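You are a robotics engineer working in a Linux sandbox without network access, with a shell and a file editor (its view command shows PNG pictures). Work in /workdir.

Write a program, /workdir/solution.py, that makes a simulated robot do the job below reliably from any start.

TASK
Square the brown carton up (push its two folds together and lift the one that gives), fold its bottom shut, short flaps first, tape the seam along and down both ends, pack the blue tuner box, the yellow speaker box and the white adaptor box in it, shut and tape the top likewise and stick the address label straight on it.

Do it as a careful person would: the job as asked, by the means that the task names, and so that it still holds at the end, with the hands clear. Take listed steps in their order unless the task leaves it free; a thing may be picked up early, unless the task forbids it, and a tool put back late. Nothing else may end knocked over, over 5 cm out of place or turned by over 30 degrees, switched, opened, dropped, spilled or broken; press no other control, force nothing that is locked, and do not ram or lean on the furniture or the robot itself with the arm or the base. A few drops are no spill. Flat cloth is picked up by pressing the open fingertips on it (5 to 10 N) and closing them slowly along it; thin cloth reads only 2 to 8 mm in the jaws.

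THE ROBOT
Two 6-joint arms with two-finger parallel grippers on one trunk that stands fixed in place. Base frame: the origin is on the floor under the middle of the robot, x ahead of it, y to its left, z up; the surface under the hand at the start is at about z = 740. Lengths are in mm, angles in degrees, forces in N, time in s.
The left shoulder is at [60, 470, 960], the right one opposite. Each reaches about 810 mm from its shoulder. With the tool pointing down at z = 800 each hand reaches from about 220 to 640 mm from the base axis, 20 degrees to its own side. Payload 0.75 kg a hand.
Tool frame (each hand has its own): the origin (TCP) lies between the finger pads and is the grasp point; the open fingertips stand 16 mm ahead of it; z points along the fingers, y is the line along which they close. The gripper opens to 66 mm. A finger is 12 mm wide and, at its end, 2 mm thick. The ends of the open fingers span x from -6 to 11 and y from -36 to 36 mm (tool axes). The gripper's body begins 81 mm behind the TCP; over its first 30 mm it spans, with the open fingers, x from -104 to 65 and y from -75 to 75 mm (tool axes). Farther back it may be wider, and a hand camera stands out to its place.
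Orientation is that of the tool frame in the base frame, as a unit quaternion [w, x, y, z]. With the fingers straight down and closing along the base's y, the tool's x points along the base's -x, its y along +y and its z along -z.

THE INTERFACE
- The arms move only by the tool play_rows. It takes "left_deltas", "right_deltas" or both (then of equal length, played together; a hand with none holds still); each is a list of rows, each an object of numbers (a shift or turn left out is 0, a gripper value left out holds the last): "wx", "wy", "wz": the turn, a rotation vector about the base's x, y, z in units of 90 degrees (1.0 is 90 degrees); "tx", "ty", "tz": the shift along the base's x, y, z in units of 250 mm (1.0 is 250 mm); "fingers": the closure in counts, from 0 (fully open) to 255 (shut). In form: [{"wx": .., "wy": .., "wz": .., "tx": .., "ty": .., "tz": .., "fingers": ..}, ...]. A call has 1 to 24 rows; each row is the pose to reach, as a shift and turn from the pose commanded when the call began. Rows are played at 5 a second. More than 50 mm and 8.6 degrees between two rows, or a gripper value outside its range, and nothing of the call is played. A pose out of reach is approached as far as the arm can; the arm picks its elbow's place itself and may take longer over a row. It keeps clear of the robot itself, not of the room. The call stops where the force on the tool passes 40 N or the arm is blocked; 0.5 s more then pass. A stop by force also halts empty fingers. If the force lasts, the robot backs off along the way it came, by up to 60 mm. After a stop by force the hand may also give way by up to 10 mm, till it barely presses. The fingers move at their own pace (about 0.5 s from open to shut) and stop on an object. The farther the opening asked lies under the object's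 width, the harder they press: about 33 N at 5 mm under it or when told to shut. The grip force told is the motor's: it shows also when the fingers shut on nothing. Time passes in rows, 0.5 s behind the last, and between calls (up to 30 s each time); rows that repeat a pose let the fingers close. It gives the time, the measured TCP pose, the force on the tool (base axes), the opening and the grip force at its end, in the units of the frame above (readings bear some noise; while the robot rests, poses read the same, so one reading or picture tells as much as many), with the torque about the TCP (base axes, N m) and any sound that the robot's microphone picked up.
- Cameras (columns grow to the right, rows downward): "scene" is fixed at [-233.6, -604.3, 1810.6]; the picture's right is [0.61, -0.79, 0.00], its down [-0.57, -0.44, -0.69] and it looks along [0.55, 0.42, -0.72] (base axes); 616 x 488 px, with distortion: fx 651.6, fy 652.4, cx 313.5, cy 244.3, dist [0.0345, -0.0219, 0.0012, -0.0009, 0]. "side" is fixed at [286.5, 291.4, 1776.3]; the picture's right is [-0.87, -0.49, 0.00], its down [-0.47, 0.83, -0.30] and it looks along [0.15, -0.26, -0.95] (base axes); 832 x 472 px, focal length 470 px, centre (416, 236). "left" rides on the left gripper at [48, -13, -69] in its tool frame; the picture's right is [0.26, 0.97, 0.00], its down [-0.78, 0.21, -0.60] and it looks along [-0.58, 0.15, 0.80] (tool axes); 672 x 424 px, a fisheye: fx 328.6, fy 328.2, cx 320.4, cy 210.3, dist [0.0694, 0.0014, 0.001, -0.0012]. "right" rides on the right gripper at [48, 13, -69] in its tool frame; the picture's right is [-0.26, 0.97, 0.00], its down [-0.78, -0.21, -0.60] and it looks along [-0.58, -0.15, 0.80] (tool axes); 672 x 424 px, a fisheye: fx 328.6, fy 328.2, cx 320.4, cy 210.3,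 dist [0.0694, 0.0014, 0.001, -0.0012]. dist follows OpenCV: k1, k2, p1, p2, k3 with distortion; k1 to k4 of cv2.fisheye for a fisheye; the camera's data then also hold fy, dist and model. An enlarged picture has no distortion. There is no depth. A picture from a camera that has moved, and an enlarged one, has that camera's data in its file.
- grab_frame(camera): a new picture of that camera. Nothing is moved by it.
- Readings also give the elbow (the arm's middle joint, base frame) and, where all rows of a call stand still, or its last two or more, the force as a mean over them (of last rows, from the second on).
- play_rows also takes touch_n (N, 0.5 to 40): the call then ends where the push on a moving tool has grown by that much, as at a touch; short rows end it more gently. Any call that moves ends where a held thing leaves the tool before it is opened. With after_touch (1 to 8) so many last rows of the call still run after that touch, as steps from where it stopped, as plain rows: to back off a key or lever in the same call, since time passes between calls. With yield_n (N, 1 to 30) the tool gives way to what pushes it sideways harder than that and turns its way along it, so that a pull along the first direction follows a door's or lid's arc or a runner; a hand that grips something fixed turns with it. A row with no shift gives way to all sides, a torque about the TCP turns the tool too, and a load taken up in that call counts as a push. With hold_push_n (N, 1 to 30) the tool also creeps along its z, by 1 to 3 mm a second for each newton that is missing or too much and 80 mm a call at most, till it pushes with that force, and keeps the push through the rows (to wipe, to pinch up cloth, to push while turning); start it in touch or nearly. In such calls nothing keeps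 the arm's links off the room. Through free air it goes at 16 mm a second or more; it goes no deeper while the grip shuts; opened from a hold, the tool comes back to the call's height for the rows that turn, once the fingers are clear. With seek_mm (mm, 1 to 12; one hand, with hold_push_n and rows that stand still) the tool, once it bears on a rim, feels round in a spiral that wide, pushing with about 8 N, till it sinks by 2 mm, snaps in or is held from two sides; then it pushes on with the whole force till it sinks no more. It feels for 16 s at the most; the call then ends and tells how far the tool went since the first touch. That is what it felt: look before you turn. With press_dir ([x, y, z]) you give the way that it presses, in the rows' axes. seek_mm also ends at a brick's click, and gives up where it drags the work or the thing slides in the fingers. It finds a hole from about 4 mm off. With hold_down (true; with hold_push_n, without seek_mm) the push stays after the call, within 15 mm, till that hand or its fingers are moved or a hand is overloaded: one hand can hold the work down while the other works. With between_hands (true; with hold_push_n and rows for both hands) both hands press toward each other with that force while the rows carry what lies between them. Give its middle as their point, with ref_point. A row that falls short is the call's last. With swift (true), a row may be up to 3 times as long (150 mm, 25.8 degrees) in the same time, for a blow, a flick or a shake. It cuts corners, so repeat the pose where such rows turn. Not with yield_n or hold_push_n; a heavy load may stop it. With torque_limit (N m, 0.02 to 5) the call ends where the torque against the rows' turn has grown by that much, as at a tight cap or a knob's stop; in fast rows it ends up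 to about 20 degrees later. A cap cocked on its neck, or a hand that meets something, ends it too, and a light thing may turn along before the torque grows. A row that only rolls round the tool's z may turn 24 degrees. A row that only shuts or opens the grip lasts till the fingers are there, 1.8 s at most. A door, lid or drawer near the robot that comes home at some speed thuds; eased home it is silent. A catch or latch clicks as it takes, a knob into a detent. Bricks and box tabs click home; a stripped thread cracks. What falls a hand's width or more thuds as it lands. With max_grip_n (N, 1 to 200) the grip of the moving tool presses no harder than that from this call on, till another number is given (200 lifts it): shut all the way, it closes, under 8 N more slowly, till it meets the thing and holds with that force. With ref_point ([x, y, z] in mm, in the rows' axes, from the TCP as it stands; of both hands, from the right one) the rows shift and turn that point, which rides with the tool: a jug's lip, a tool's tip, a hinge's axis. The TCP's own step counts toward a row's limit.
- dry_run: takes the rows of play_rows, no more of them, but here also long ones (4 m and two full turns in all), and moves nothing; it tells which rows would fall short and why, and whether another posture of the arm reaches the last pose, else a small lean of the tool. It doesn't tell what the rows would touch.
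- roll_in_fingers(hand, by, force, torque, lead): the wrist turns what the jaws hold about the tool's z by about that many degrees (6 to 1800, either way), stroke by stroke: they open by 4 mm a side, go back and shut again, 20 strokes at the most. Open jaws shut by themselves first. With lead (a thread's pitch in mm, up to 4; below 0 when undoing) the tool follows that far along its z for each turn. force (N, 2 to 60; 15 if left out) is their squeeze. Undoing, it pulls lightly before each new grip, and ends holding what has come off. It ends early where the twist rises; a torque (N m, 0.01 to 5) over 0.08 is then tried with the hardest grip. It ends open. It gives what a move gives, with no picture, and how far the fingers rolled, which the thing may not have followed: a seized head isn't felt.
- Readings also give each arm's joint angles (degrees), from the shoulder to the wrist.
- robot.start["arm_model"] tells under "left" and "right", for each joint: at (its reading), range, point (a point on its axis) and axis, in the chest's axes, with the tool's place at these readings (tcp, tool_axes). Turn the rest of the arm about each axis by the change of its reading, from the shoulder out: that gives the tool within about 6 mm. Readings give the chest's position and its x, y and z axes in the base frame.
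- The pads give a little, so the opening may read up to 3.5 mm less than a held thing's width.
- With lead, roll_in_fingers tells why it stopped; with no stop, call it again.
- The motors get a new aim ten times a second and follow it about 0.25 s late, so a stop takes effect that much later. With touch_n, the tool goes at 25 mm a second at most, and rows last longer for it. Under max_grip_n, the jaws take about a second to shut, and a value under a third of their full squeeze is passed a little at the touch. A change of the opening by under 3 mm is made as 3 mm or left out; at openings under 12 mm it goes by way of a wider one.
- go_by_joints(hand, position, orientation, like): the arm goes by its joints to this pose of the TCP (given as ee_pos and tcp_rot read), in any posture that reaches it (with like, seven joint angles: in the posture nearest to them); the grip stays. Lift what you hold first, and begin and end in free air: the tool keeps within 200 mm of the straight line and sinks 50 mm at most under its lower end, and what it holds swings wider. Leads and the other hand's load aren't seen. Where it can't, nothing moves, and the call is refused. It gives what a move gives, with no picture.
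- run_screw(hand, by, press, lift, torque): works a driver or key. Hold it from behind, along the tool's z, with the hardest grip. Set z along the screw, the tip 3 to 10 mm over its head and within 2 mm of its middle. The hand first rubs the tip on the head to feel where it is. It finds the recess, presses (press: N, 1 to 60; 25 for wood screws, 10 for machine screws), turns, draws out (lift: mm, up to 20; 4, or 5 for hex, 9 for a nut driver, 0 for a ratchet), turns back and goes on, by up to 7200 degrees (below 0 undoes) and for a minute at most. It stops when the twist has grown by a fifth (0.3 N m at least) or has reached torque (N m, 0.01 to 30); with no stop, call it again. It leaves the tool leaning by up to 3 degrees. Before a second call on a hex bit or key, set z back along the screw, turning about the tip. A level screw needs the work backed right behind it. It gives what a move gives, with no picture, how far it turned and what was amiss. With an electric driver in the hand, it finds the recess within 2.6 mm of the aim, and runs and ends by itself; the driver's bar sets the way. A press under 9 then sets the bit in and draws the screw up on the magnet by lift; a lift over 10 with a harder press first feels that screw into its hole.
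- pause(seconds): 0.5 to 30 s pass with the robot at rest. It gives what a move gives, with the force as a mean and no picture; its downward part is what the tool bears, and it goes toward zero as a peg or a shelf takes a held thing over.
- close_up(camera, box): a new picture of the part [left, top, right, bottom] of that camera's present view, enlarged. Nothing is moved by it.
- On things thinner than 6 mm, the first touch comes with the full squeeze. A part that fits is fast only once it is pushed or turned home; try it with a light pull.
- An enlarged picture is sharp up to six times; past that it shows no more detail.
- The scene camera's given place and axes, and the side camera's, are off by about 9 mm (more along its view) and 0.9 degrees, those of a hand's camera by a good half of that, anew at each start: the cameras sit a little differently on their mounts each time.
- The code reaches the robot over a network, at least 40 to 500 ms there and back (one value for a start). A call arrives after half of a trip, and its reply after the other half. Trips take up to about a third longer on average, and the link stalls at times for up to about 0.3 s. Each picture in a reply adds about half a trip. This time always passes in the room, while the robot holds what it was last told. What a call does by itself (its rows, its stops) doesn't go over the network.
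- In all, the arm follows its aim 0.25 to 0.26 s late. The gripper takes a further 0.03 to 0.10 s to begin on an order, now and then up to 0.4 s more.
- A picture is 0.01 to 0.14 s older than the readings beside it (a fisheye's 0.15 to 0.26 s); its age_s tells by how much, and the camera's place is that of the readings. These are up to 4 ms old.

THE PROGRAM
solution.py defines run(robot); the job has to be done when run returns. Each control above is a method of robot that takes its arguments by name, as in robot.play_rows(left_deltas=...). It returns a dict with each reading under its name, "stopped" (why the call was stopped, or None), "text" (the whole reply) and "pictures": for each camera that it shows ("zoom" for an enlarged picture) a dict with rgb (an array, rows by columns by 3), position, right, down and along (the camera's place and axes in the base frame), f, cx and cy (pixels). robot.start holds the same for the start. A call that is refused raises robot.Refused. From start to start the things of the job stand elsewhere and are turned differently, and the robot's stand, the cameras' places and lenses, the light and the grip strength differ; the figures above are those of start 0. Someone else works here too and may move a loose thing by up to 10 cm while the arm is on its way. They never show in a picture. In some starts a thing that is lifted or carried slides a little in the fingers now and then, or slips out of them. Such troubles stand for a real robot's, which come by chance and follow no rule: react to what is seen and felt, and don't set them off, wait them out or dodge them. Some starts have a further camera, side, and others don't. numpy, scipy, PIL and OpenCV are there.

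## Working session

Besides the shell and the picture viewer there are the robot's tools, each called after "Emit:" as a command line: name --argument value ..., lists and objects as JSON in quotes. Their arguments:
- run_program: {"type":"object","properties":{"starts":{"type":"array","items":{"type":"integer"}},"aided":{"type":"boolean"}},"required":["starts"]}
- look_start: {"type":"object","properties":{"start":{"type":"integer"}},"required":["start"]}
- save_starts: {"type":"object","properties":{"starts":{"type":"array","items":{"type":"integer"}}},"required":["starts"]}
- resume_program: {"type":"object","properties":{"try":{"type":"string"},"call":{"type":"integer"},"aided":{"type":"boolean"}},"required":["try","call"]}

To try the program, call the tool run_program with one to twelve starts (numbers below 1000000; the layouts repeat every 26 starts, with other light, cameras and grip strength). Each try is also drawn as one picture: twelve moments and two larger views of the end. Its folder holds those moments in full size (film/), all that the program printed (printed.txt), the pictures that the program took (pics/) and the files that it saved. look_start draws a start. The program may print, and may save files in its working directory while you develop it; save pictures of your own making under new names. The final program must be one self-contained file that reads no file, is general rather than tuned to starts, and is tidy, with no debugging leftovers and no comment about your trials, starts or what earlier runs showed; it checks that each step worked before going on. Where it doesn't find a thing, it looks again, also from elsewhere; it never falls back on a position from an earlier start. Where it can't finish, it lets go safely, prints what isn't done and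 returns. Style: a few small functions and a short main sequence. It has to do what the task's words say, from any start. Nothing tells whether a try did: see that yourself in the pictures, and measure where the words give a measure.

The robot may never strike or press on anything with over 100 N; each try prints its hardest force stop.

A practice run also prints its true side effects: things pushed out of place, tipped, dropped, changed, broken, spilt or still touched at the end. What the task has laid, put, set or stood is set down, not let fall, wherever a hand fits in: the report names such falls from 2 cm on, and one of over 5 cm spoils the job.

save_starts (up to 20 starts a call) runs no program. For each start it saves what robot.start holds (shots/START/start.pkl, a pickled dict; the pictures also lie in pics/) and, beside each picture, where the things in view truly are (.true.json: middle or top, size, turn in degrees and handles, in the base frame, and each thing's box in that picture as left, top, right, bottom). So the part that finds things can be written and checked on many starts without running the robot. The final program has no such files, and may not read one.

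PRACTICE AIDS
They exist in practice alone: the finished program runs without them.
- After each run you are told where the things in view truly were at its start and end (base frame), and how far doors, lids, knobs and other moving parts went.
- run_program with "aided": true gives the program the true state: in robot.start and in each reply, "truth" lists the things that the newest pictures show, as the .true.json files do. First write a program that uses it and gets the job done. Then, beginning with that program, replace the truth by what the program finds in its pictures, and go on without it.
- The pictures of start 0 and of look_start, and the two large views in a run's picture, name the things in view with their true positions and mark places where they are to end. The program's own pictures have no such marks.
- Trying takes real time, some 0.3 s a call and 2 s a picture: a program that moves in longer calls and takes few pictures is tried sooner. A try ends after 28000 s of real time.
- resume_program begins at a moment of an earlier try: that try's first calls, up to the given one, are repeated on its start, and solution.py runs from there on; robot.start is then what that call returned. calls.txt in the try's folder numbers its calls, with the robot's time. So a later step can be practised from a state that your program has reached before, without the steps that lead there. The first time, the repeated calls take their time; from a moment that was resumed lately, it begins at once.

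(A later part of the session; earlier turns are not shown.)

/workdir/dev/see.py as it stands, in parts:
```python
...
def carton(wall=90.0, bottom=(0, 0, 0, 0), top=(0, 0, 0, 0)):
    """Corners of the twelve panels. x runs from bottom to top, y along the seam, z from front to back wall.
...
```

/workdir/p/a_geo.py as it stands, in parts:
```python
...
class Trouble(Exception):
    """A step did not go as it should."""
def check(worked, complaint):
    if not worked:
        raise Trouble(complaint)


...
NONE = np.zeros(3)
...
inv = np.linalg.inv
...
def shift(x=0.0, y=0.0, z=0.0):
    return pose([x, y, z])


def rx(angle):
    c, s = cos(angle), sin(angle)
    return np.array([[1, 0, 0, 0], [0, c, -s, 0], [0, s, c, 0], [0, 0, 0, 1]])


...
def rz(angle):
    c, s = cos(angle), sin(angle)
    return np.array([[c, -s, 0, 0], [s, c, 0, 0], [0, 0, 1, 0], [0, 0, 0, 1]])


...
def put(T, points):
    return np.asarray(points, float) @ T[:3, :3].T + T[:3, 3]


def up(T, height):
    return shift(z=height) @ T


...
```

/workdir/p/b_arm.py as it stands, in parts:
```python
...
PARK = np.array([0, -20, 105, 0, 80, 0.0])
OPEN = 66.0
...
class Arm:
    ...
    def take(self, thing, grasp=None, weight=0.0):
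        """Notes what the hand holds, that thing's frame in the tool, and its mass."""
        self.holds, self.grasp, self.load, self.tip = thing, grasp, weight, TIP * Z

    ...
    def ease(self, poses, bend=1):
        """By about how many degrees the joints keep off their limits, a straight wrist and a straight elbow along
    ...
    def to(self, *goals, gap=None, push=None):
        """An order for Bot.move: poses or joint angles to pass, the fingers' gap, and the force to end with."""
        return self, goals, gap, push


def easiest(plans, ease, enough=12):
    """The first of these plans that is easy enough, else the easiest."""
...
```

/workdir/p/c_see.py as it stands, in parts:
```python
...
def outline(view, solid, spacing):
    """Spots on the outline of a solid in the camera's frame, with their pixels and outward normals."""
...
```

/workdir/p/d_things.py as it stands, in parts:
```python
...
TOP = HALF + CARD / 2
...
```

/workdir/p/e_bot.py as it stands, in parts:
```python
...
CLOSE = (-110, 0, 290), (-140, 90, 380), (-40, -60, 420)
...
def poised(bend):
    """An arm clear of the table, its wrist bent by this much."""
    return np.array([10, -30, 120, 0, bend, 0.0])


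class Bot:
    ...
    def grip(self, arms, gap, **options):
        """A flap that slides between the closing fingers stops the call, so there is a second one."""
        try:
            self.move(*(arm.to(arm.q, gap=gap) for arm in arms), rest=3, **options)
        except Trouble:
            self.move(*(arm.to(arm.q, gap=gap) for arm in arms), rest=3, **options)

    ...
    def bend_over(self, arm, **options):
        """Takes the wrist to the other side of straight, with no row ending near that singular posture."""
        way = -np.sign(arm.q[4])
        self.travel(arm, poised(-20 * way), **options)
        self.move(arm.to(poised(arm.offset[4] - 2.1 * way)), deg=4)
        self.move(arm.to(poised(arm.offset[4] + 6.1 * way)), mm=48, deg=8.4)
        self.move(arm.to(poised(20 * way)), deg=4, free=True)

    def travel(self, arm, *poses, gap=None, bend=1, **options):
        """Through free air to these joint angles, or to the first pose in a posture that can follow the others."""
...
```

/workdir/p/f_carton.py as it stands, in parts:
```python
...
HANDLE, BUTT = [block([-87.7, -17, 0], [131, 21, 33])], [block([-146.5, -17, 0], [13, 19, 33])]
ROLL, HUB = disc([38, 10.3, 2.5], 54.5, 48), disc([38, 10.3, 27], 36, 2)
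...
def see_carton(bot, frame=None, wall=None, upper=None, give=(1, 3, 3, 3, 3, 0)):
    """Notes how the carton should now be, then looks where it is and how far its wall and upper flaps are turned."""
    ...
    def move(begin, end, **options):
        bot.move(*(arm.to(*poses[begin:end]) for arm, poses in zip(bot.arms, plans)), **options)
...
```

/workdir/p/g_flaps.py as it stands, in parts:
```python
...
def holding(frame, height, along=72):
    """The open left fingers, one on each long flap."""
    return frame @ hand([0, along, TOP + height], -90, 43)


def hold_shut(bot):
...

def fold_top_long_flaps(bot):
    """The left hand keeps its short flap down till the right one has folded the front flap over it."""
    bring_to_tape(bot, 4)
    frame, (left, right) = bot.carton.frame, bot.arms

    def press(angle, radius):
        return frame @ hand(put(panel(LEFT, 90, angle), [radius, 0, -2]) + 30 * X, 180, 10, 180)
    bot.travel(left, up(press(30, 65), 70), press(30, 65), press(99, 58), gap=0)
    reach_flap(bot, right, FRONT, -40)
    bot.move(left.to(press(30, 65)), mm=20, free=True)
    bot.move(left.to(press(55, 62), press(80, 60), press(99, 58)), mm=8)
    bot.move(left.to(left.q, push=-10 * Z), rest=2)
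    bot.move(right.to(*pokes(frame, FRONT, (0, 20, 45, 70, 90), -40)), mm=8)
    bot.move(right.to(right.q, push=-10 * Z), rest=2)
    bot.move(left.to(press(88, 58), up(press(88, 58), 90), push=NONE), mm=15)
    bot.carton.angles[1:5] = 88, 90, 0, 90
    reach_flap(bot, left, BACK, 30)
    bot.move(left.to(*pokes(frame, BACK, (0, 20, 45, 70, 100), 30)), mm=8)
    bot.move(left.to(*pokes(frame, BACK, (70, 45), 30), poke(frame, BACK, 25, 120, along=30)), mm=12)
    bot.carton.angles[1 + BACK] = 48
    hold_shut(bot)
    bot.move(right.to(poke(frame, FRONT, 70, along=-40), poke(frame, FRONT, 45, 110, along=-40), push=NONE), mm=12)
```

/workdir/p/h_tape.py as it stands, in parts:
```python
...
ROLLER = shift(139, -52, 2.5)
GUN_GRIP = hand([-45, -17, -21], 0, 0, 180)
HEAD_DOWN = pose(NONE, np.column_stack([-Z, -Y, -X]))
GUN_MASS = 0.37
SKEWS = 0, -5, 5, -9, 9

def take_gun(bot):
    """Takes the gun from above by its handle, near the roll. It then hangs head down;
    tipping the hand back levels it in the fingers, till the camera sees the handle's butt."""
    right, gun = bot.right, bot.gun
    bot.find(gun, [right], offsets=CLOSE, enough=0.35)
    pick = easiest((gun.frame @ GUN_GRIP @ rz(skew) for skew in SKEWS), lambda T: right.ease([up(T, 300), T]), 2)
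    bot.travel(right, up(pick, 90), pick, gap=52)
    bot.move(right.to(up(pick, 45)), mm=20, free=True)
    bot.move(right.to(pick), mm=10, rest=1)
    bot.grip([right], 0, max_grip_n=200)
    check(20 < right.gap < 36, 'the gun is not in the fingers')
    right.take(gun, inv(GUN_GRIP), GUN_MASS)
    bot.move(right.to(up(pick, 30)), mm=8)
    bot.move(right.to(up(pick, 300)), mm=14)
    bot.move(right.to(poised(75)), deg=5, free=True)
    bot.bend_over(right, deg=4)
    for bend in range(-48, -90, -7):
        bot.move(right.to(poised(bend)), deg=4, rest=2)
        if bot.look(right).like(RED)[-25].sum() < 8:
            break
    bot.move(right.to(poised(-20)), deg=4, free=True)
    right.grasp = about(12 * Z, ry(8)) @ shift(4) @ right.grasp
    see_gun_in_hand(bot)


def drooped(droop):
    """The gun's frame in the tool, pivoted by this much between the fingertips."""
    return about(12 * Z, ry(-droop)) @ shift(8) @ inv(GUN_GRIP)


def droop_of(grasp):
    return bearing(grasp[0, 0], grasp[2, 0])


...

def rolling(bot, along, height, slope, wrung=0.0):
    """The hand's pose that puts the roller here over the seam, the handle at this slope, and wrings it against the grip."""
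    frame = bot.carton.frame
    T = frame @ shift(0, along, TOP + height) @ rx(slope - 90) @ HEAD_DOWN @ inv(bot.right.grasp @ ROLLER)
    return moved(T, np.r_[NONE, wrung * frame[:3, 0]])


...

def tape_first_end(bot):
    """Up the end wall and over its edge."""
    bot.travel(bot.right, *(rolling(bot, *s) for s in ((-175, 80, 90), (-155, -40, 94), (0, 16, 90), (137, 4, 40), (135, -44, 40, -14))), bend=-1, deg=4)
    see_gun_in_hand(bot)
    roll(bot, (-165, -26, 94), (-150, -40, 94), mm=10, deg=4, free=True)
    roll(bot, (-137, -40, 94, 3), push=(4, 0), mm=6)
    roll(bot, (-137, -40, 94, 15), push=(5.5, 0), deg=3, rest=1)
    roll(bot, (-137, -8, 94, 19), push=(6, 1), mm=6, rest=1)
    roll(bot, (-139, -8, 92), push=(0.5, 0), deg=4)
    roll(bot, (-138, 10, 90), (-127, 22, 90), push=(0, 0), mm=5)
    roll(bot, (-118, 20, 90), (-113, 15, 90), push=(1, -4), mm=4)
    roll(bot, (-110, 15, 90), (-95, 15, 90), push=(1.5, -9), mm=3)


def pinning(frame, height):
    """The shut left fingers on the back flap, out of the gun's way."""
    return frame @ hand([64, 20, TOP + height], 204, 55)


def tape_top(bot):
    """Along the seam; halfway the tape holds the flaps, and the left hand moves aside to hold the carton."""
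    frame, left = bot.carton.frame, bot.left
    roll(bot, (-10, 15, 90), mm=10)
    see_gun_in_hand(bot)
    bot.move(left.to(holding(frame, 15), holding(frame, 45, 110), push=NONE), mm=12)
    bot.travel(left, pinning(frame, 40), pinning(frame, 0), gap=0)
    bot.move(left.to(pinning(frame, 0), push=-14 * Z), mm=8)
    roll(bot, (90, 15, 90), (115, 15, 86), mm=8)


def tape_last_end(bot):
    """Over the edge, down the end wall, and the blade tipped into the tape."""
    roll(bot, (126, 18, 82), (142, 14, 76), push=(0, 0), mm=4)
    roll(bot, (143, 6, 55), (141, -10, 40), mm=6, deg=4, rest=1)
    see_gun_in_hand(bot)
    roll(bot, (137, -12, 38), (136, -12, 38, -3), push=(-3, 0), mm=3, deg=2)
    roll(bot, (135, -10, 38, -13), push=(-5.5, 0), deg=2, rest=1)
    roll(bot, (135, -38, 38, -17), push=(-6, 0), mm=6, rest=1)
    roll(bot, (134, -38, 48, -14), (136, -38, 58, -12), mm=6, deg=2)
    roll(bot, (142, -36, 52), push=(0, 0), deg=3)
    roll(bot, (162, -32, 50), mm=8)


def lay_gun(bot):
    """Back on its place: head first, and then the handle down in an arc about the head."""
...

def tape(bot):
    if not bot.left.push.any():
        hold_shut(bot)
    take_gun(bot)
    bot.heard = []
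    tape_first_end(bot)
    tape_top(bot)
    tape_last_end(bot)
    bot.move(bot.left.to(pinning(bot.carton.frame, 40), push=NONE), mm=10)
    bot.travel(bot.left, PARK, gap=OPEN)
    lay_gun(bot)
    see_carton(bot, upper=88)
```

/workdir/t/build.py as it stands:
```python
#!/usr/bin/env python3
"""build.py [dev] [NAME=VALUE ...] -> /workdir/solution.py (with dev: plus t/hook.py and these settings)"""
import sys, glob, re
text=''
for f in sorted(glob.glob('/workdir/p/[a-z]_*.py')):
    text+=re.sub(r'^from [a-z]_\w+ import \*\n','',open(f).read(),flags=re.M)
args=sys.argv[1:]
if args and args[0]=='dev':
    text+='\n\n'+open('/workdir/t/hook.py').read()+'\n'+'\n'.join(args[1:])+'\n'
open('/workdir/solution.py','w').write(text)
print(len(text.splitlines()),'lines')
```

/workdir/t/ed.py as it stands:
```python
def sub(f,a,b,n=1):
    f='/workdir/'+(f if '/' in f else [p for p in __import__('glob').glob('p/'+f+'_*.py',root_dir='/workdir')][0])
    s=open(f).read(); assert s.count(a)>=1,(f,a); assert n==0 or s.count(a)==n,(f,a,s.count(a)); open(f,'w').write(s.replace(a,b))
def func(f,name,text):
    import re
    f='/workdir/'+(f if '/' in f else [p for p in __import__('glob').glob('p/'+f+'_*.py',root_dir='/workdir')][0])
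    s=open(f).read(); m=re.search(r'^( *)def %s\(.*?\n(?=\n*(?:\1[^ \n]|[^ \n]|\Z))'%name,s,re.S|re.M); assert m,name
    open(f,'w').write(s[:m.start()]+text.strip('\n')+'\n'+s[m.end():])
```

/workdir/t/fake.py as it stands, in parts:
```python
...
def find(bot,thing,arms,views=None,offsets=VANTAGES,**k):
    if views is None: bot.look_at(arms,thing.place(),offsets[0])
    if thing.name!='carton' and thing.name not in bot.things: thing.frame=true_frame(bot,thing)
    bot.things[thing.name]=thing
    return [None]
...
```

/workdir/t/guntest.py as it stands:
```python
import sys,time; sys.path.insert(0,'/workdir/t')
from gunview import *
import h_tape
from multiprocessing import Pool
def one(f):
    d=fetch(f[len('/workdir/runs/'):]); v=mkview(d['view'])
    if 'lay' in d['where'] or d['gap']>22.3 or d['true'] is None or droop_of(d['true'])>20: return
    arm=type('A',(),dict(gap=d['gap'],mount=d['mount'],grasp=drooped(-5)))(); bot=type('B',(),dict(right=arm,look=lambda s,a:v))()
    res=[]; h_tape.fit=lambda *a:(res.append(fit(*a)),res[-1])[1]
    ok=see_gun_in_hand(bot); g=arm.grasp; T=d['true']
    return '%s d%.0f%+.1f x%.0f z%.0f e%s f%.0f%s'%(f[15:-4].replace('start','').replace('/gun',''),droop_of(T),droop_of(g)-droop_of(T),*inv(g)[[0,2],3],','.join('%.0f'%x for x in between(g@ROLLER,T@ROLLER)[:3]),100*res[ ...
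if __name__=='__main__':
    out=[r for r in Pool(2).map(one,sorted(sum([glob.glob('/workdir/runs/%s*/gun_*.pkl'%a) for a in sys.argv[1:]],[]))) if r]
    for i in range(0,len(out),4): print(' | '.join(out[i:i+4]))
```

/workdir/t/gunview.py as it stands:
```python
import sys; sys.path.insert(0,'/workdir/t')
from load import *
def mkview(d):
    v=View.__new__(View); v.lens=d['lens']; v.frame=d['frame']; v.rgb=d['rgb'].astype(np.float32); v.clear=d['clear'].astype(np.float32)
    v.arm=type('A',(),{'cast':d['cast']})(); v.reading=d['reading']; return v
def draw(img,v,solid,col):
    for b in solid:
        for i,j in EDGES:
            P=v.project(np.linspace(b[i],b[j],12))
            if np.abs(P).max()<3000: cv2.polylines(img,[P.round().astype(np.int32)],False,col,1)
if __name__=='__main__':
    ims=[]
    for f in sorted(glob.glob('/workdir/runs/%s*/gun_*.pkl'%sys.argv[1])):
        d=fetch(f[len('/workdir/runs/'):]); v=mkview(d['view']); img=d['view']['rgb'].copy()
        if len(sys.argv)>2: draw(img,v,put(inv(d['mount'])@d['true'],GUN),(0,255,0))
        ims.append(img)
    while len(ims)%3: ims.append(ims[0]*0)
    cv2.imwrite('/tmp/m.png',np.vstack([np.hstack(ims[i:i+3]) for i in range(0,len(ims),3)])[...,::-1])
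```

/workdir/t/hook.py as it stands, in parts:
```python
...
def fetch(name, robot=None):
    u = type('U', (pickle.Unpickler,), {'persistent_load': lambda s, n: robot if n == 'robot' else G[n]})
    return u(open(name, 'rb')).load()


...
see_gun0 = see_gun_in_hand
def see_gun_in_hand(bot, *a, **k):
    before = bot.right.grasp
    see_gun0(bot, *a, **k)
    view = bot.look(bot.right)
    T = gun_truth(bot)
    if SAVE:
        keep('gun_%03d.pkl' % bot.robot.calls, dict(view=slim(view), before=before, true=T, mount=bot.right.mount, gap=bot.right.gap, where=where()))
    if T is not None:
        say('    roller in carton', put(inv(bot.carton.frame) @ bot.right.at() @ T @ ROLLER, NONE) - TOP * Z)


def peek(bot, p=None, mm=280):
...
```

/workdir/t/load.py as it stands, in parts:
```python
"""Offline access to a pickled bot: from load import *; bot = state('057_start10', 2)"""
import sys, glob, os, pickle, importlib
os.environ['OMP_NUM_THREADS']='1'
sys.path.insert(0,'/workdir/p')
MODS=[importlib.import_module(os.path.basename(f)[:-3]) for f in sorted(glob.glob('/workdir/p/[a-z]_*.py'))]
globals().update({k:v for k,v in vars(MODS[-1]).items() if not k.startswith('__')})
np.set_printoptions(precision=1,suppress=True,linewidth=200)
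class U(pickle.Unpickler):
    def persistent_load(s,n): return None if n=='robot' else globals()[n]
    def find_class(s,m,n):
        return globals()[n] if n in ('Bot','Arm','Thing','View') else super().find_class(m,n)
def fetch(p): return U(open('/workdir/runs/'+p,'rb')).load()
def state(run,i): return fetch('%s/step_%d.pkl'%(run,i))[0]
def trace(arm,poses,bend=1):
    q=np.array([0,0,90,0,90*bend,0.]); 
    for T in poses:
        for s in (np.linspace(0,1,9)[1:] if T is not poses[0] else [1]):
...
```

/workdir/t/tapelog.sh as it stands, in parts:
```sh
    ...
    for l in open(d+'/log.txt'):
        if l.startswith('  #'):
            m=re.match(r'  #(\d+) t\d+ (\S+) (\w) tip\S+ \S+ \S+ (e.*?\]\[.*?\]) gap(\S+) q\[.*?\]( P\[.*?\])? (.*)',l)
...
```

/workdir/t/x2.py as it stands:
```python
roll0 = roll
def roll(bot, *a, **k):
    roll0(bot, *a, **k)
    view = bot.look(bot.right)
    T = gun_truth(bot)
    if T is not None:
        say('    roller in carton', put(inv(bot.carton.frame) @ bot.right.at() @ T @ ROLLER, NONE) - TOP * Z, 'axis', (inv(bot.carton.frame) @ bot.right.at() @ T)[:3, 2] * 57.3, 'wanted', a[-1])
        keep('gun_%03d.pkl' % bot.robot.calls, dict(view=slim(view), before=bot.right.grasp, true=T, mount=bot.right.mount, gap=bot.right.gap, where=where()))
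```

```bash
cd /workdir; grep -E "^PEEK #(158|264|453|557)|FIND #55" runs/063_start21/log.txt | cut -c1-200; sed -n '/^== 12/,/^== 13/p' runs/063_start21/log.txt | grep -E "^  #4(3[4-9]|4|5)" | sed -e 's/fold_top_long_flaps/F/' -e 's/ q\[[^]]*\]//' | cut -c1-110
```

```text
PEEK #158  true-est [3 6 -1] rot [-0.   0.1  1. ] res 1 wall [88] b:46 96 46 95 t:2 -1 - -
PEEK #264  true-est [3 7 -1] rot [-0.   0.1  1.1] res 0 wall [88] b:90 96 90 95 t:0 -1 - -
PEEK #453  true-est [12 13 0] rot [-0.   0.   5.8] res 1 wall [88] b:90 90 90 - t:90 90 90 90
FIND #556 tape/see_carton carton at [412 -25 793] yaw 60.6 moved [9 7 0][0 0 5] [92 89 88 88 88 90] found 0.91 cpu 0.5 | true-est [3 7 0] rot [-0.  0.  1.] res 1 wall [88] b:90 90 90 - t:90 90 90 90
PEEK #557  true-est [3 7 0] rot [-0.  0.  1.] res 1 wall [88] b:90 90 90 - t:90 90 90 90
  #434 t934 F/travel l tip[346 42 962] e[2 -1 -4][-1 0 0] gap0.0  
  #435 t938 reach_flap/travel r tip[336 -157 1023] e[1 0 0][0 0 0] gap0.0  
  #436 t941 reach_flap/travel r tip[372 -150 967] e[0 0 -1][0 0 0] gap0.0  
  #437 t942 F/reach_flap r tip[374 -145 910] e[-1 0 1][0 0 0] gap0.0  
  #438 t944 F l tip[345 43 892] e[1 0 -4][-1 0 0] gap0.0  
  #439 t947 F l tip[370 27 836] e[3 -1 3][-1 0 0] gap0.0  
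  #440 t948 F l tip[369 29 830] e[3 0 -2][-1 0 0] gap0.0 P[0 0 -10]  
  #441 t952 F r tip[424 -72 858] e[2 5 12][2 -1 0] gap0.0  
  #442 t953 F r tip[421 -75 846] e[0 2 1][1 0 0] gap0.0 P[0 0 -10]  
  #443 t955 F l tip[369 28 932] e[2 0 -2][0 0 0] gap0.0  
  #444 t959 reach_flap/travel l tip[445 78 967] e[2 -1 -1][0 0 0] gap0.0  
  #445 t960 F/reach_flap l tip[440 73 907] e[1 -2 -2][0 0 0] gap0.0  
  #446 t964 F l tip[403 8 846] e[9 1 11][-1 -1 1] gap0.0  
  #447 t967 F l tip[400 17 953] e[0 1 0][0 0 0] gap0.0  
  #448 t971 hold_shut/travel l tip[363 28 1022] e[1 1 -2][0 1 0] gap66.0  
  #449 t974 hold_shut/travel l tip[342 8 943] e[-1 0 -2][0 0 0] gap66.0  
  #450 t977 F/hold_shut l tip[341 4 850] e[-3 -4 5][0 0 -1] gap65.8  
  #451 t979 F/hold_shut l tip[341 4 850] e[-2 -4 5][-1 0 0] gap65.8 P[0 0 -12]  
  #452 t981 F r tip[429 -63 924] e[-1 0 1][0 0 0] gap0.0  
```

```bash
cd /workdir; cat > /tmp/e.py <<'E'
import sys; sys.path.insert(0,'/workdir/t')
from ed import *
func('h','take_gun','''
def take_gun(bot):
    """Takes the gun from above by its handle, near the roll. It then hangs head down between the fingertips."""
    right, gun = bot.right, bot.gun
    bot.find(gun, [right], offsets=CLOSE, enough=0.35)
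    pick = easiest((gun.frame @ GUN_GRIP @ rz(skew) for skew in SKEWS), lambda T: right.ease([up(T, 300), T]), 2)
    bot.travel(right, up(pick, 90), pick, gap=52)
    bot.move(right.to(up(pick, 45)), mm=20, free=True)
    bot.move(right.to(pick), mm=10, rest=1)
    bot.grip([right], 0, max_grip_n=200)
    check(20 < right.gap < 36, 'the gun is not in the fingers')
    right.take(gun, drooped(0), GUN_MASS)
    bot.move(right.to(up(pick, 30)), mm=8)
    bot.move(right.to(up(pick, 300)), mm=14)
    bot.move(right.to(poised(75)), deg=5, free=True)
    bot.bend_over(right, deg=4)


def level_gun(bot):
    """Held lightly for a moment, the gun swings toward the plumb line; the hand is tipped till it sits about square in it."""
    right = bot.right
    for tipped in (16, 26, 33, 40, 48, 58):
        bot.move(right.to(poised(-4 - tipped) + [0, 0, 4, 0, 0, 0]), deg=4, free=True)
        bot.grip([right], 0, max_grip_n=10)
        bot.grip([right], 0, max_grip_n=200)
        if see_gun_in_hand(bot) and droop_of(right.grasp) < -1:
            return
    raise Trouble('the gun does not settle in the fingers')
''')
func('h','rolling','''
def rolling(bot, along, height, slope, wrung=0.0):
    """The hand's pose that puts the roller here over the seam, the handle at this slope, and wrings it against the grip."""
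    return bot.carton.frame @ shift(0, along, TOP + height) @ rx(slope - 90) @ HEAD_DOWN @ inv(bot.right.grasp @ ROLLER) @ rz(wrung)
''')
func('h','tape_first_end','''
def tape_end(bot, way, slope, first, last):
    """Rolls along an end wall, pressing this way, till the tape is heard to run: harder and to either side if need be."""
    frame, along = bot.carton.frame, -136 * way
    bot.heard = []
    for aside, harder in ((0, 0), (0, 4), (13, 4), (-13, 4)):
        bot.carton.frame = frame @ shift(aside)
        roll(bot, (along - 8 * way, first, slope), push=(0, 0), mm=6, deg=4)
        roll(bot, (along, first, slope, 3 * way), push=(3.5 * way, 0), mm=3, deg=2)
        roll(bot, (along, first, slope, (14 + harder) * way), push=(5.5 * way, 0), deg=2.5, rest=1)
        roll(bot, (along, last, slope, (18 + harder) * way), push=(6 * way, 0), mm=5, rest=1)
        if bot.heard.count('rip') > 1:
            break
    check('rip' in bot.heard, 'the tape does not stick to the end wall')


def tape_first_end(bot):
    bot.travel(bot.right, *(rolling(bot, *s) for s in ((-175, 80, 90), (-155, -42, 94), (0, 16, 90), (137, 4, 40), (135, -44, 40, -14))), bend=-1, deg=4)
    see_gun_in_hand(bot)
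    roll(bot, (-165, -26, 94), (-152, -42, 94), mm=10, deg=4, free=True)
    tape_end(bot, 1, 94, -42, -7)
    roll(bot, (-139, -7, 92), push=(0.5, 0), deg=4)
    roll(bot, (-142, 10, 90), (-140, 34, 90), push=(0, 0), mm=7, rest=1)
    see_gun_in_hand(bot)
''')
func('h','tape_top','''
def tape_top(bot):
    """Along the seam; halfway the tape holds the flaps, and the left hand moves aside to hold the carton.
    A roller that has caught on the first edge twists the gun, which pries the fingers open."""
    frame, (left, right) = bot.carton.frame, bot.arms
    straight = right.gap
    bot.heard = []
    for start in (-109, -100, -90):
        roll(bot, (start, 30, 90), push=(0, 0), mm=7)
        roll(bot, (start, 15, 90), push=(0, -9), mm=4)
        roll(bot, (start + 38, 15, 90), push=(1.5, -9), mm=5)
        if right.gap < straight + 1.5:
            break
        roll(bot, (-135, 18, 90), (-140, 34, 90), push=(0, 0), mm=6)
    roll(bot, (-10, 15, 90), mm=10)
    check(bot.heard.count('rip') > 1, 'the tape does not stick to the seam')
    see_gun_in_hand(bot)
    bot.move(left.to(holding(frame, 15), holding(frame, 45, 110), push=NONE), mm=12)
    bot.travel(left, pinning(frame, 40), pinning(frame, 0), gap=0)
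    bot.move(left.to(pinning(frame, 0), push=-14 * Z), mm=8)
    roll(bot, (90, 15, 90), (115, 15, 86), mm=8)
''')
func('h','tape_last_end','''
def tape_last_end(bot):
    """Over the edge, down the end wall, and the blade tipped into the tape."""
    roll(bot, (126, 18, 82), (142, 14, 76), push=(0, 0), mm=4)
    roll(bot, (143, 6, 55), (142, -10, 40), mm=6, deg=4, rest=1)
    see_gun_in_hand(bot)
    tape_end(bot, -1, 38, -11, -41)
    roll(bot, (134, -40, 48, -14), (136, -40, 58, -12), mm=6, deg=2)
    roll(bot, (142, -36, 52), push=(0, 0), deg=3)
    roll(bot, (162, -32, 50), mm=8)
''')
func('h','tape','''
def tape(bot):
    if not bot.left.push.any():
        hold_shut(bot)
    bot.find(bot.carton, [bot.right], give=(1, 1, 1, 1, 1, 0))
    take_gun(bot)
    level_gun(bot)
    tape_first_end(bot)
    tape_top(bot)
    tape_last_end(bot)
    bot.move(bot.left.to(pinning(bot.carton.frame, 40), push=NONE), mm=10)
    bot.travel(bot.left, PARK, gap=OPEN)
    lay_gun(bot)
    see_carton(bot, upper=88)
''')
sub('t/hook.py','''    see_gun0(bot, *a, **k)
    view''','''    ok = see_gun0(bot, *a, **k)
    view''')
sub('t/hook.py','''NONE) - TOP * Z)

''','''NONE) - TOP * Z, ok)
    return ok

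''')
E
python3 /tmp/e.py; grep -n "see_gun" t/fake.py; python3 t/build.py dev LAST=6 "exec(open('/workdir/t/x2.py').read())"; grep -h "^6 " runs/063_start3/steps.txt | cut -c1-20
```

```text
52:patch('see_gun_in_hand',lambda bot:None)
1726 lines
6 160 73.92 46.5 12.
```

Emit:
resume_program --try "063_start3" --call 160 --aided true

```text
start 3: the program ran to its end; ended at 587 s after 129 calls; force stops 0; side effects: none; picture: runs/066_start3/film.png
truly, at the start (base frame, mm): brown carton middle [452.0, 1.0, 743.0], turned -78.0 degrees; blue tuner box middle [570.0, 303.0, 768.0], turned -82.0 degrees; brown carton inside top [409.0, -7.0, 830.0], turned -78.0 degrees; yellow speaker box middle [475.0, 296.0, 766.0], turned -86.0 degrees; white adaptor box middle [376.0, 289.0, 772.0], turned -89.0 degrees; address label middle [545.0, -349.0, 823.0], turned -93.0 degrees; brown carton back bottom flap middle [395.0, -184.0, 754.0], turned to -0.0 degrees (shut 90.0, open 0.0); brown carton front bottom flap middle [360.0, -18.0, 743.0], turned to -0.1 degrees (shut 90.0, open 0.0); brown carton left bottom flap middle [357.0, 17.0, 750.0], turned to 0.1 degrees (shut 90.0, open 0.0); brown carton right bottom flap middle [406.0, -218.0, 748.0], turned to 0.4 degrees (shut 90.0, open 0.0); brown carton back wall middle [487.0, -165.0, 754.0], turned to 178.0 degrees (shut 90.0, open 0.0); brown carton left wall middle [445.0, 36.0, 749.0], turned to 2.0 degrees (shut 90.0, open 0.0); brown carton right wall middle [494.0, -200.0, 747.0], turned to 2.0 degrees (shut 90.0, open 0.0); order board middle [465.0, 296.0, 744.0], turned -86.0 degrees; brown carton back top flap middle [579.0, -146.0, 753.0], turned to 0.0 degrees (shut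 90.0, open 0.0); brown carton front top flap middle [544.0, 20.0, 743.0], turned to 0.2 degrees (shut 90.0, open 0.0)
truly, at the end (base frame, mm): brown carton middle [355.0, -99.0, 876.0], turned -32.0 degrees; blue tuner box middle [570.0, 303.0, 768.0], turned -82.0 degrees; brown carton inside top [400.0, -25.0, 921.0], turned -32.0 degrees; yellow speaker box middle [475.0, 296.0, 766.0], turned -86.0 degrees; white adaptor box middle [376.0, 289.0, 772.0], turned -89.0 degrees; address label middle [545.0, -349.0, 823.0], turned -93.0 degrees; brown carton left bottom flap middle [335.0, 14.0, 921.0], turned to 93.2 degrees (shut 90.0, open 0.0); brown carton front bottom flap middle [377.0, -62.0, 927.0], turned to 90.2 degrees (shut 90.0, open 0.0); brown carton back bottom flap middle [429.0, 9.0, 927.0], turned to 90.3 degrees (shut 90.0, open 0.0); brown carton left wall middle [300.0, 38.0, 876.0], turned to 87.8 degrees (shut 90.0, open 0.0); brown carton right bottom flap middle [471.0, -67.0, 921.0], turned to 92.8 degrees (shut 90.0, open 0.0); brown carton back wall middle [452.0, 46.0, 876.0], turned to 92.2 degrees (shut 90.0, open 0.0); brown carton right wall middle [507.0, -91.0, 876.0], turned to 87.8 degrees (shut 90.0, open 0.0); brown carton left top flap middle [299.0, 38.0, 787.0], turned to -1.0 degrees (shut 90.0, open 0.0); brown carton front top flap middle [355.0, -98.0, 783.0], turned to 0.2 degrees (shut 90.0, open 0.0); brown carton back top flap middle [451.0, 45.0, 783.0], turned to 0.8 degrees (shut 90.0, open 0.0)
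truly, parts that move: brown carton back bottom flap turns from 90 (shut) to 0 (open) degrees: -0 at the start, -8.8 to 90.3 on the way, 90.3 at the end; brown carton front bottom flap turns from 90 (shut) to 0 (open) degrees: -0.1 at the start, -2.5 to 90.3 on the way, 90.2 at the end; brown carton left bottom flap turns from 90 (shut) to 0 (open) degrees: 0.1 at the start, 0.1 to 165.1 on the way, 93.2 at the end; brown carton right bottom flap turns from 90 (shut) to 0 (open) degrees: 0.4 at the start, 0.4 to 163 on the way, 92.8 at the end; brown carton back wall turns from 90 (shut) to 0 (open) degrees: 178 at the start, 45 to 178 on the way, 92.2 at the end; brown carton left wall turns from 90 (shut) to 0 (open) degrees: 2 at the start, 2 to 135 on the way, 87.8 at the end; brown carton right wall turns from 90 (shut) to 0 (open) degrees: 2 at the start, 2 to 135 on the way, 87.8 at the end; brown carton back top flap turns from 90 (shut) to 0 (open) degrees: 0 at the start, -0.6 to 1.7 on the way, 0.8 at the end
```

Emit:
resume_program --try "063_start7" --call 159 --aided true

```text
start 7: the program ran to its end; ended at 628 s after 105 calls; force stops 0; side effects: none; picture: runs/067_start7/film.png
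truly, at the start (base frame, mm): brown carton middle [391.0, 70.0, 742.0], turned -90.0 degrees; blue tuner box middle [547.0, 318.0, 768.0], turned -86.0 degrees; brown carton inside top [346.0, 70.0, 829.0], turned -90.0 degrees; yellow speaker box middle [452.0, 317.0, 766.0], turned -89.0 degrees; white adaptor box middle [352.0, 316.0, 772.0], turned -92.0 degrees; address label middle [513.0, -354.0, 823.0], turned -95.0 degrees; brown carton back wall middle [391.0, -100.0, 752.0], turned to 178.0 degrees (shut 90.0, open 0.0); brown carton back bottom flap middle [298.0, -100.0, 752.0], turned to 0.1 degrees (shut 90.0, open 0.0); brown carton right wall middle [392.0, -135.0, 745.0], turned to 2.0 degrees (shut 90.0, open 0.0); brown carton right bottom flap middle [302.0, -136.0, 745.0], turned to -0.1 degrees (shut 90.0, open 0.0); brown carton back top flap middle [485.0, -99.0, 752.0], turned to 0.1 degrees (shut 90.0, open 0.0); order board middle [442.0, 317.0, 744.0], turned -89.0 degrees; brown carton right top flap middle [482.0, -135.0, 745.0], turned to -0.1 degrees (shut 90.0, open 0.0); brown carton front bottom flap middle [297.0, 69.0, 742.0], turned to -0.0 degrees (shut 90.0, open 0.0); brown carton left wall middle [390.0, 105.0, 749.0], turned to 2.0 degrees (shut 90.0, open 0.0); brown carton left bottom flap middle [300.0, 105.0, 749.0], turned to 0.1 degrees (shut 90.0, open 0.0)
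truly, at the end (base frame, mm): brown carton middle [353.0, -94.0, 876.0], turned -34.0 degrees; blue tuner box middle [547.0, 318.0, 768.0], turned -86.0 degrees; brown carton inside top [401.0, -22.0, 921.0], turned -34.0 degrees; yellow speaker box middle [452.0, 317.0, 766.0], turned -89.0 degrees; white adaptor box middle [352.0, 316.0, 772.0], turned -92.0 degrees; address label middle [513.0, -354.0, 823.0], turned -95.0 degrees; brown carton left bottom flap middle [338.0, 19.0, 919.0], turned to 95.2 degrees (shut 90.0, open 0.0); brown carton front bottom flap middle [377.0, -58.0, 927.0], turned to 90.3 degrees (shut 90.0, open 0.0); brown carton back bottom flap middle [431.0, 10.0, 927.0], turned to 90.4 degrees (shut 90.0, open 0.0); brown carton left wall middle [303.0, 45.0, 876.0], turned to 87.7 degrees (shut 90.0, open 0.0); brown carton right bottom flap middle [470.0, -67.0, 920.0], turned to 94.7 degrees (shut 90.0, open 0.0); brown carton back wall middle [456.0, 46.0, 876.0], turned to 92.3 degrees (shut 90.0, open 0.0); brown carton right wall middle [505.0, -93.0, 876.0], turned to 87.7 degrees (shut 90.0, open 0.0); brown carton left top flap middle [303.0, 45.0, 787.0], turned to -1.1 degrees (shut 90.0, open 0.0); brown carton front top flap middle [353.0, -94.0, 783.0], turned to 0.2 degrees (shut 90.0, open 0.0)
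truly, parts that move: brown carton back wall turns from 90 (shut) to 0 (open) degrees: 178 at the start, 92.3 to 178 on the way, 92.3 at the end; brown carton back bottom flap turns from 90 (shut) to 0 (open) degrees: 0.1 at the start, 0.1 to 90.4 on the way, 90.4 at the end; brown carton right wall turns from 90 (shut) to 0 (open) degrees: 2 at the start, 2 to 87.7 on the way, 87.7 at the end; brown carton right bottom flap turns from 90 (shut) to 0 (open) degrees: -0.1 at the start, -0.1 to 94.7 on the way, 94.7 at the end; brown carton back top flap turns from 90 (shut) to 0 (open) degrees: 0.1 at the start, 0.1 to 2.2 on the way, 1.5 at the end; brown carton right top flap turns from 90 (shut) to 0 (open) degrees: -0.1 at the start, -0.1 to 0.6 on the way, 0.6 at the end; brown carton front bottom flap turns from 90 (shut) to 0 (open) degrees: -0 at the start, -0 to 90.4 on the way, 90.3 at the end; brown carton left wall turns from 90 (shut) to 0 (open) degrees: 2 at the start, 2 to 87.7 on the way, 87.7 at the end
```

```bash
cd /workdir; sed -i "s/if l.startswith('  #'):/if l.startswith('FIND'): print(re.sub(r'cpu.*\\\\|| rot.*|FIND ','',l.strip()))\n        elif l.startswith('  #'):/" t/tapelog.sh; t/tapelog.sh 066 067 | grep -v hold | cut -c1-135
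```

```text
== 066_start3
#165 tape carton at [404 -28 877] yaw 55.2 moved [0 1 0][0 0 0] [88 88 88 88 88 0] found 0.99  true-est [-7 5 -1]
#167 tape/take_gun tape gun at [454 -477 777] yaw -4.9 moved [-3 -2 0][0 0 -3] [] found 0.77 
#183 level_gun SEE err -3 6 -2 | x-48 z-3 d-6 tw-0 | at -232 -237 170 / 
#186 first_end SEE err -2 10 4 | x-48 z2 d-5 tw-0 | at 5 -166 78 / 
#189 first_end e[2 1 -1][0 0 0] g21.8  | x-49 z3 d-6 tw-1 | at 5 -143 -41 / -152 -42 94
#191 end e[0 1 -1][0 0 0] g21.8  | x-50 z2 d-6 tw-0 | at 4 -133 -42 / -144 -42 94
#193 end e[1 0 -2][0 0 0] g22.0  | x-50 z2 d-6 tw-3 | at 3 -126 -43 / -136 -42 94 3
#195 end e[0 2 -2][-1 0 0] g25.1 rip | x-53 z2 d-5 tw-14 | at 6 -126 -46 / -136 -42 94 14
#197 end e[0 3 -5][-1 0 0] g26.6 rip | x-52 z2 d-5 tw-19 | at 6 -128 -15 / -136 -7 94 18
#199 first_end e[0 3 -1][0 0 0] g21.8  | x-57 z2 d-5 tw-0 | at 6 -125 -14 / -139 -7 92
#201 first_end e[1 0 -4][0 0 0] g21.8  | x-56 z2 d-5 tw-0 | at 5 -129 25 / -140 34 90
#201 first_end SEE err -2 9 7 | x-56 z1 d-4 tw-1 | at 6 -130 25 / 
#205 top e[1 0 -2][0 0 0] g21.8  | x-56 z1 d-4 tw-1 | at 5 -102 30 / -109 30 90
#207 top e[1 0 -5][0 0 0] g21.8 rip | x-56 z1 d-5 tw-1 | at 3 -102 13 / -109 15 90
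#209 top e[-1 1 -5][0 0 0] g21.8 rip | x-56 z0 d-5 tw-0 | at 2 -59 13 / -71 15 90
#211 top e[0 0 -4][0 1 0] g21.8 rip | x-57 z0 d-5 tw-0 | at -1 2 13 / -10 15 90
#211 top e[0 0 SEE err -1 9 3 | x-57 z-0 d-5 tw-1 | at -0 1 13 / 
#218 tape/top e[1 -1 5][-1 0 1] g0.0 
#219 top e[-1 0 -4][0 1 0] g21.8 rip,rip,rip | x-57 z-3 d-4 tw-0 | at -1 128 13 / 115 15 86
#221 last_end e[0 1 -3][0 1 0] g21.8  | x-55 z-4 d-4 tw-0 | at 1 156 13 / 142 14 76
#224 last_end e[0 0 -1][0 1 0] g21.8  | x-49 z-6 d-4 tw0 | at -2 158 -13 / 142 -10 40
#224 last_end  SEE err -10 7 16 | x-48 z-6 d-4 tw0 | at -2 158 -12 / 
#228 end e[0 -1 -2][0 1 0] g21.8  | x-50 z-5 d-4 tw0 | at 14 160 -14 / 144 -11 38
#230 end e[4 -1 0][0 1 0] g22.7  | x-50 z-5 d-4 tw4 | at 14 148 -13 / 136 -11 38 -3
#232 end e[7 -2 0][1 2 0] g26.0  | x-53 z-5 d-3 tw16 | at 20 149 -18 / 136 -11 38 -14
#234 end e[8 -1 0][1 2 -1] g27.7  | x-54 z-5 d-3 tw20 | at 21 148 -49 / 136 -41 38 -18
#236 end e[2 -1 -3][0 1 0] g26.6  | x-56 z-6 d-2 tw17 | at 17 202 -49 / 144 -11 38
#238 end e[9 -2 -3][-1 0 -1] g26.4  | x-56 z-5 d-3 tw16 | at 18 174 -42 / 136 -11 38 -3
#240 end e[8 -2 -3][1 3 0] g27.7  | x-56 z-6 d-3 tw20 | at 18 147 -25 / 136 -11 38 -18
#242 end e[4 -1 0][1 2 0] g28.6  | x-56 z-5 d-3 tw22 | at 18 145 -46 / 136 -41 38 -22
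#244 end e[3 -1 -3][0 1 0] g26.8  | x-58 z-6 d-3 tw18 | at 16 202 -51 / 144 -11 38
#246 end e[8 -1 -4][-1 0 -1] g26.6  | x-59 z-6 d-3 tw16 | at 18 173 -45 / 136 -11 38 -3
#248 end e[9 -3 -2][1 2 -1] g27.9  | x-58 z-6 d-3 tw20 | at 18 145 -26 / 136 -11 38 -18
#250 end e[4 -1 1][1 2 0] g28.8  | x-58 z-6 d-3 tw22 | at 20 145 -49 / 136 -41 38 -22
#252 end e[1 0 -3][0 1 0] g27.1  | x-62 z-6 d-3 tw17 | at 14 201 -53 / 144 -11 38
#254 end e[9 0 -5][-1 0 -1] g26.6  | x-61 z-6 d-3 tw17 | at 20 172 -48 / 136 -11 38 -3
#256 end e[9 -2 -3][1 2 0] g27.7 rip | x-60 z-6 d-3 tw20 | at 19 145 -28 / 136 -11 38 -18
#258 end e[5 -2 0][1 2 0] g28.6 rip | x-60 z-6 d-3 tw22 | at 20 140 -50 / 136 -41 38 -22
#260 last_end e[11 -3 0][-1 -2 -1] g27.9  | x-64 z-5 d-3 tw20 | at 22 152 -53 / 136 -40 58 -12
#262 last_end e[0 0 -2][0 1 0] g25.5  | x-67 z-5 d-4 tw14 | at 14 196 -65 / 142 -36 52
#264 last_end e[1 0 -3][0 1 0] g25.3  | x-66 z-6 d-4 tw13 | at 14 212 -62 / 162 -32 50
#287 tape/see_carton carton at [411 -32 877] yaw 57.2 moved [14 6 0][0 0 2] [88 87 88 90 88 0] found 0.77  true-est [-8 6 -1]
== 067_start7
#164 tape carton at [401 -27 877] yaw 55.9 moved [1 3 0][0 0 0] [88 88 88 88 88 0] found 0.98  true-est [4 2 -1]
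#166 tape/take_gun tape gun at [414 -475 777] yaw -5.5 moved [-3 2 0][0 0 -1] [] found 0.71 
#182 level_gun SEE err 1 -1 5 | x-50 z3 d-8 tw0 | at -242 -243 168 / 
#185 first_end SEE err -1 -3 6 | x-48 z1 d-7 tw-0 | at 6 -179 78 / 
#188 first_end e[0 1 0][0 0 0] g21.7  | x-48 z0 d-7 tw-0 | at 6 -155 -41 / -152 -42 94
#190 end e[1 0 -2][0 0 0] g21.7  | x-48 z0 d-7 tw0 | at 4 -146 -43 / -144 -42 94
#192 end e[1 0 -2][-1 0 0] g22.0  | x-48 z0 d-7 tw-2 | at 5 -139 -43 / -136 -42 94 3
#194 end e[0 1 -2][-1 0 0] g25.1 rip | x-50 z0 d-7 tw-14 | at 6 -137 -45 / -136 -42 94 14
#196 end e[-1 4 -5][-1 0 0] g26.7 rip | x-51 z0 d-7 tw-18 | at 7 -138 -14 / -136 -7 94 18
#198 first_end e[0 2 0][0 1 0] g21.8  | x-57 z0 d-6 tw-1 | at 8 -140 -14 / -139 -7 92
#200 first_end e[1 0 -2][0 0 0] g21.7  | x-55 z0 d-7 tw-0 | at 5 -144 26 / -140 34 90
#200 first_end SEE err -2 -4 5 | x-54 z0 d-6 tw-1 | at 8 -144 27 / 
#204 top e[1 0 -2][0 0 0] g21.7  | x-56 z-0 d-7 tw-0 | at 4 -112 29 / -109 30 90
#206 top e[2 -1 -4][0 0 0] g21.7 rip | x-55 z0 d-6 tw-0 | at 5 -113 13 / -109 15 90
#208 top e[-1 2 -4][0 0 0] g21.7 rip | x-55 z-1 d-7 tw-0 | at 3 -70 13 / -71 15 90
#210 top e[-1 1 -4][0 1 0] g21.7 rip | x-56 z-1 d-7 tw-0 | at 1 -9 12 / -10 15 90
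#210 top e[-1  SEE err -1 -2 2 | x-56 z-2 d-7 tw-0 | at 1 -8 12 / 
#217 tape/top e[0 0 5][-1 0 1] g0.0 
#218 top e[-1 1 -5][0 0 0] g21.7 rip,rip,rip | x-55 z-3 d-7 tw0 | at -2 115 13 / 115 15 86
#220 last_end e[0 0 0][0 0 0] g21.7  | x-55 z-3 d-6 tw0 | at 2 140 17 / 142 14 76
#223 last_end e[1 0 -1][1 1 0] g21.7  | x-57 z-4 d-6 tw1 | at 0 143 -12 / 142 -10 40
#223 last_end  SEE err -1 -3 0 | x-57 z-4 d-6 tw1 | at 1 144 -12 / 
#227 end e[0 0 0][0 1 0] g21.7  | x-57 z-4 d-6 tw0 | at 1 144 -10 / 144 -11 38
#229 end e[4 -1 0][1 1 0] g22.8  | x-59 z-4 d-6 tw6 | at -0 139 -16 / 136 -11 38 -3
#231 end e[4 -1 -1][1 2 0] g26.3 rip | x-60 z-4 d-6 tw17 | at 3 138 -20 / 136 -11 38 -14
#233 end e[5 -2 1][1 2 0] g27.9 rip | x-62 z-4 d-6 tw21 | at 2 137 -49 / 136 -41 38 -18
#235 last_end e[10 -3 1][-1 -1 -1] g27.9 snap | x-60 z-3 d-6 tw21 | at 4 145 -47 / 136 -40 58 -12
#237 last_end e[1 -1 -1][0 1 0] g25.0  | x-62 z-4 d-5 tw13 | at 2 178 -55 / 142 -36 52
#239 last_end e[0 -1 -2][0 1 0] g25.0  | x-62 z-4 d-5 tw13 | at 2 199 -54 / 162 -32 50
#262 tape/see_carton carton at [400 -27 877] yaw 55.3 moved [-1 0 0][0 0 -1] [88 88 88 88 88 0] found 0.88  true-est [4 3 -1]
```

```bash
cd /workdir; python3 t/guntest.py 066_start3 | cut -c1-200; cat > /tmp/gv.py <<'E'
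import sys; sys.path.insert(0,'/workdir/t')
from gunview import *
import h_tape
ims=[]
for f in sys.argv[1:]:
    a,b,c=f.split('_'); d=fetch('%s_start%s/gun_%s.pkl'%(a,b,c)); img=d['view']['rgb'].copy(); v=mkview(d['view'])
    arm=type('A',(),dict(gap=d['gap'],mount=d['mount'],grasp=drooped(-5)))(); bot=type('B',(),dict(right=arm,look=lambda s,a:v))()
    print(see_gun_in_hand(bot)); g=arm.grasp
    img=np.clip(255*(img/255.)**.7,0,255).astype(np.uint8)
    for T,col in ((g,(0,128,255)),):
        for part in (HUB,ROLL,BUTT):
            s=put(inv(d['mount'])@T,part); sp,px,n=outline(v,s,2)
            for p in px: cv2.circle(img,p.round().astype(int).tolist(),1,col,-1)
    cv2.putText(img,f,(350,20),0,.7,(255,255,0),2); ims.append(img[:,:500])
while len(ims)%3: ims.append(ims[0]*0)
cv2.imwrite('/tmp/m.png',np.vstack([np.hstack(ims[i:i+3]) for i in range(0,len(ims),3)])[...,::-1])
E
python3 /tmp/gv.py 066_3_222 066_3_225 066_3_227
```

```text
66_3_185 d-6+0.4 x-51 z-2 e-3,6,-2 f59 | 66_3_188 d-5+0.0 x-51 z-2 e-2,10,5 f61 | 66_3_190 d-6+0.3 x-51 z-2 e-1,9,4 f62 | 66_3_192 d-6+0.7 x-51 z-2 e-0,10,2 f63
66_3_194 d-6+0.2 x-51 z-2 e2,6,4 f51 | 66_3_200 d-5+0.3 x-59 z-3 e-1,10,5 f49 | 66_3_202 d-5-0.1 x-59 z-3 e-3,10,5 f48 | 66_3_204 d-4-0.6 x-59 z-3 e-2,9,7 f49
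66_3_206 d-5-0.4 x-59 z-3 e-2,8,6 f48 | 66_3_208 d-5+0.0 x-59 z-3 e-2,8,4 f47 | 66_3_210 d-5+0.4 x-59 z-3 e-2,10,2 f52 | 66_3_212 d-5+0.3 x-59 z-3 e-2,10,2 f49
66_3_214 d-5-0.0 x-59 z-3 e-1,9,3 f48 | 66_3_220 d-4-0.4 x-59 z-3 e-2,9,2 f42 | 66_3_222 d-4-0.7 x-59 z-2 e-4,10,1 f41 | 66_3_225 d-4-4.3 x-61 z-8 e-9,8,18 f31
66_3_227 d-4-4.0 x-61 z-8 e-10,7,17 f32 | 66_3_229 d-4-0.9 x-59 z-2 e-10,7,1 f40
True
True
True
```

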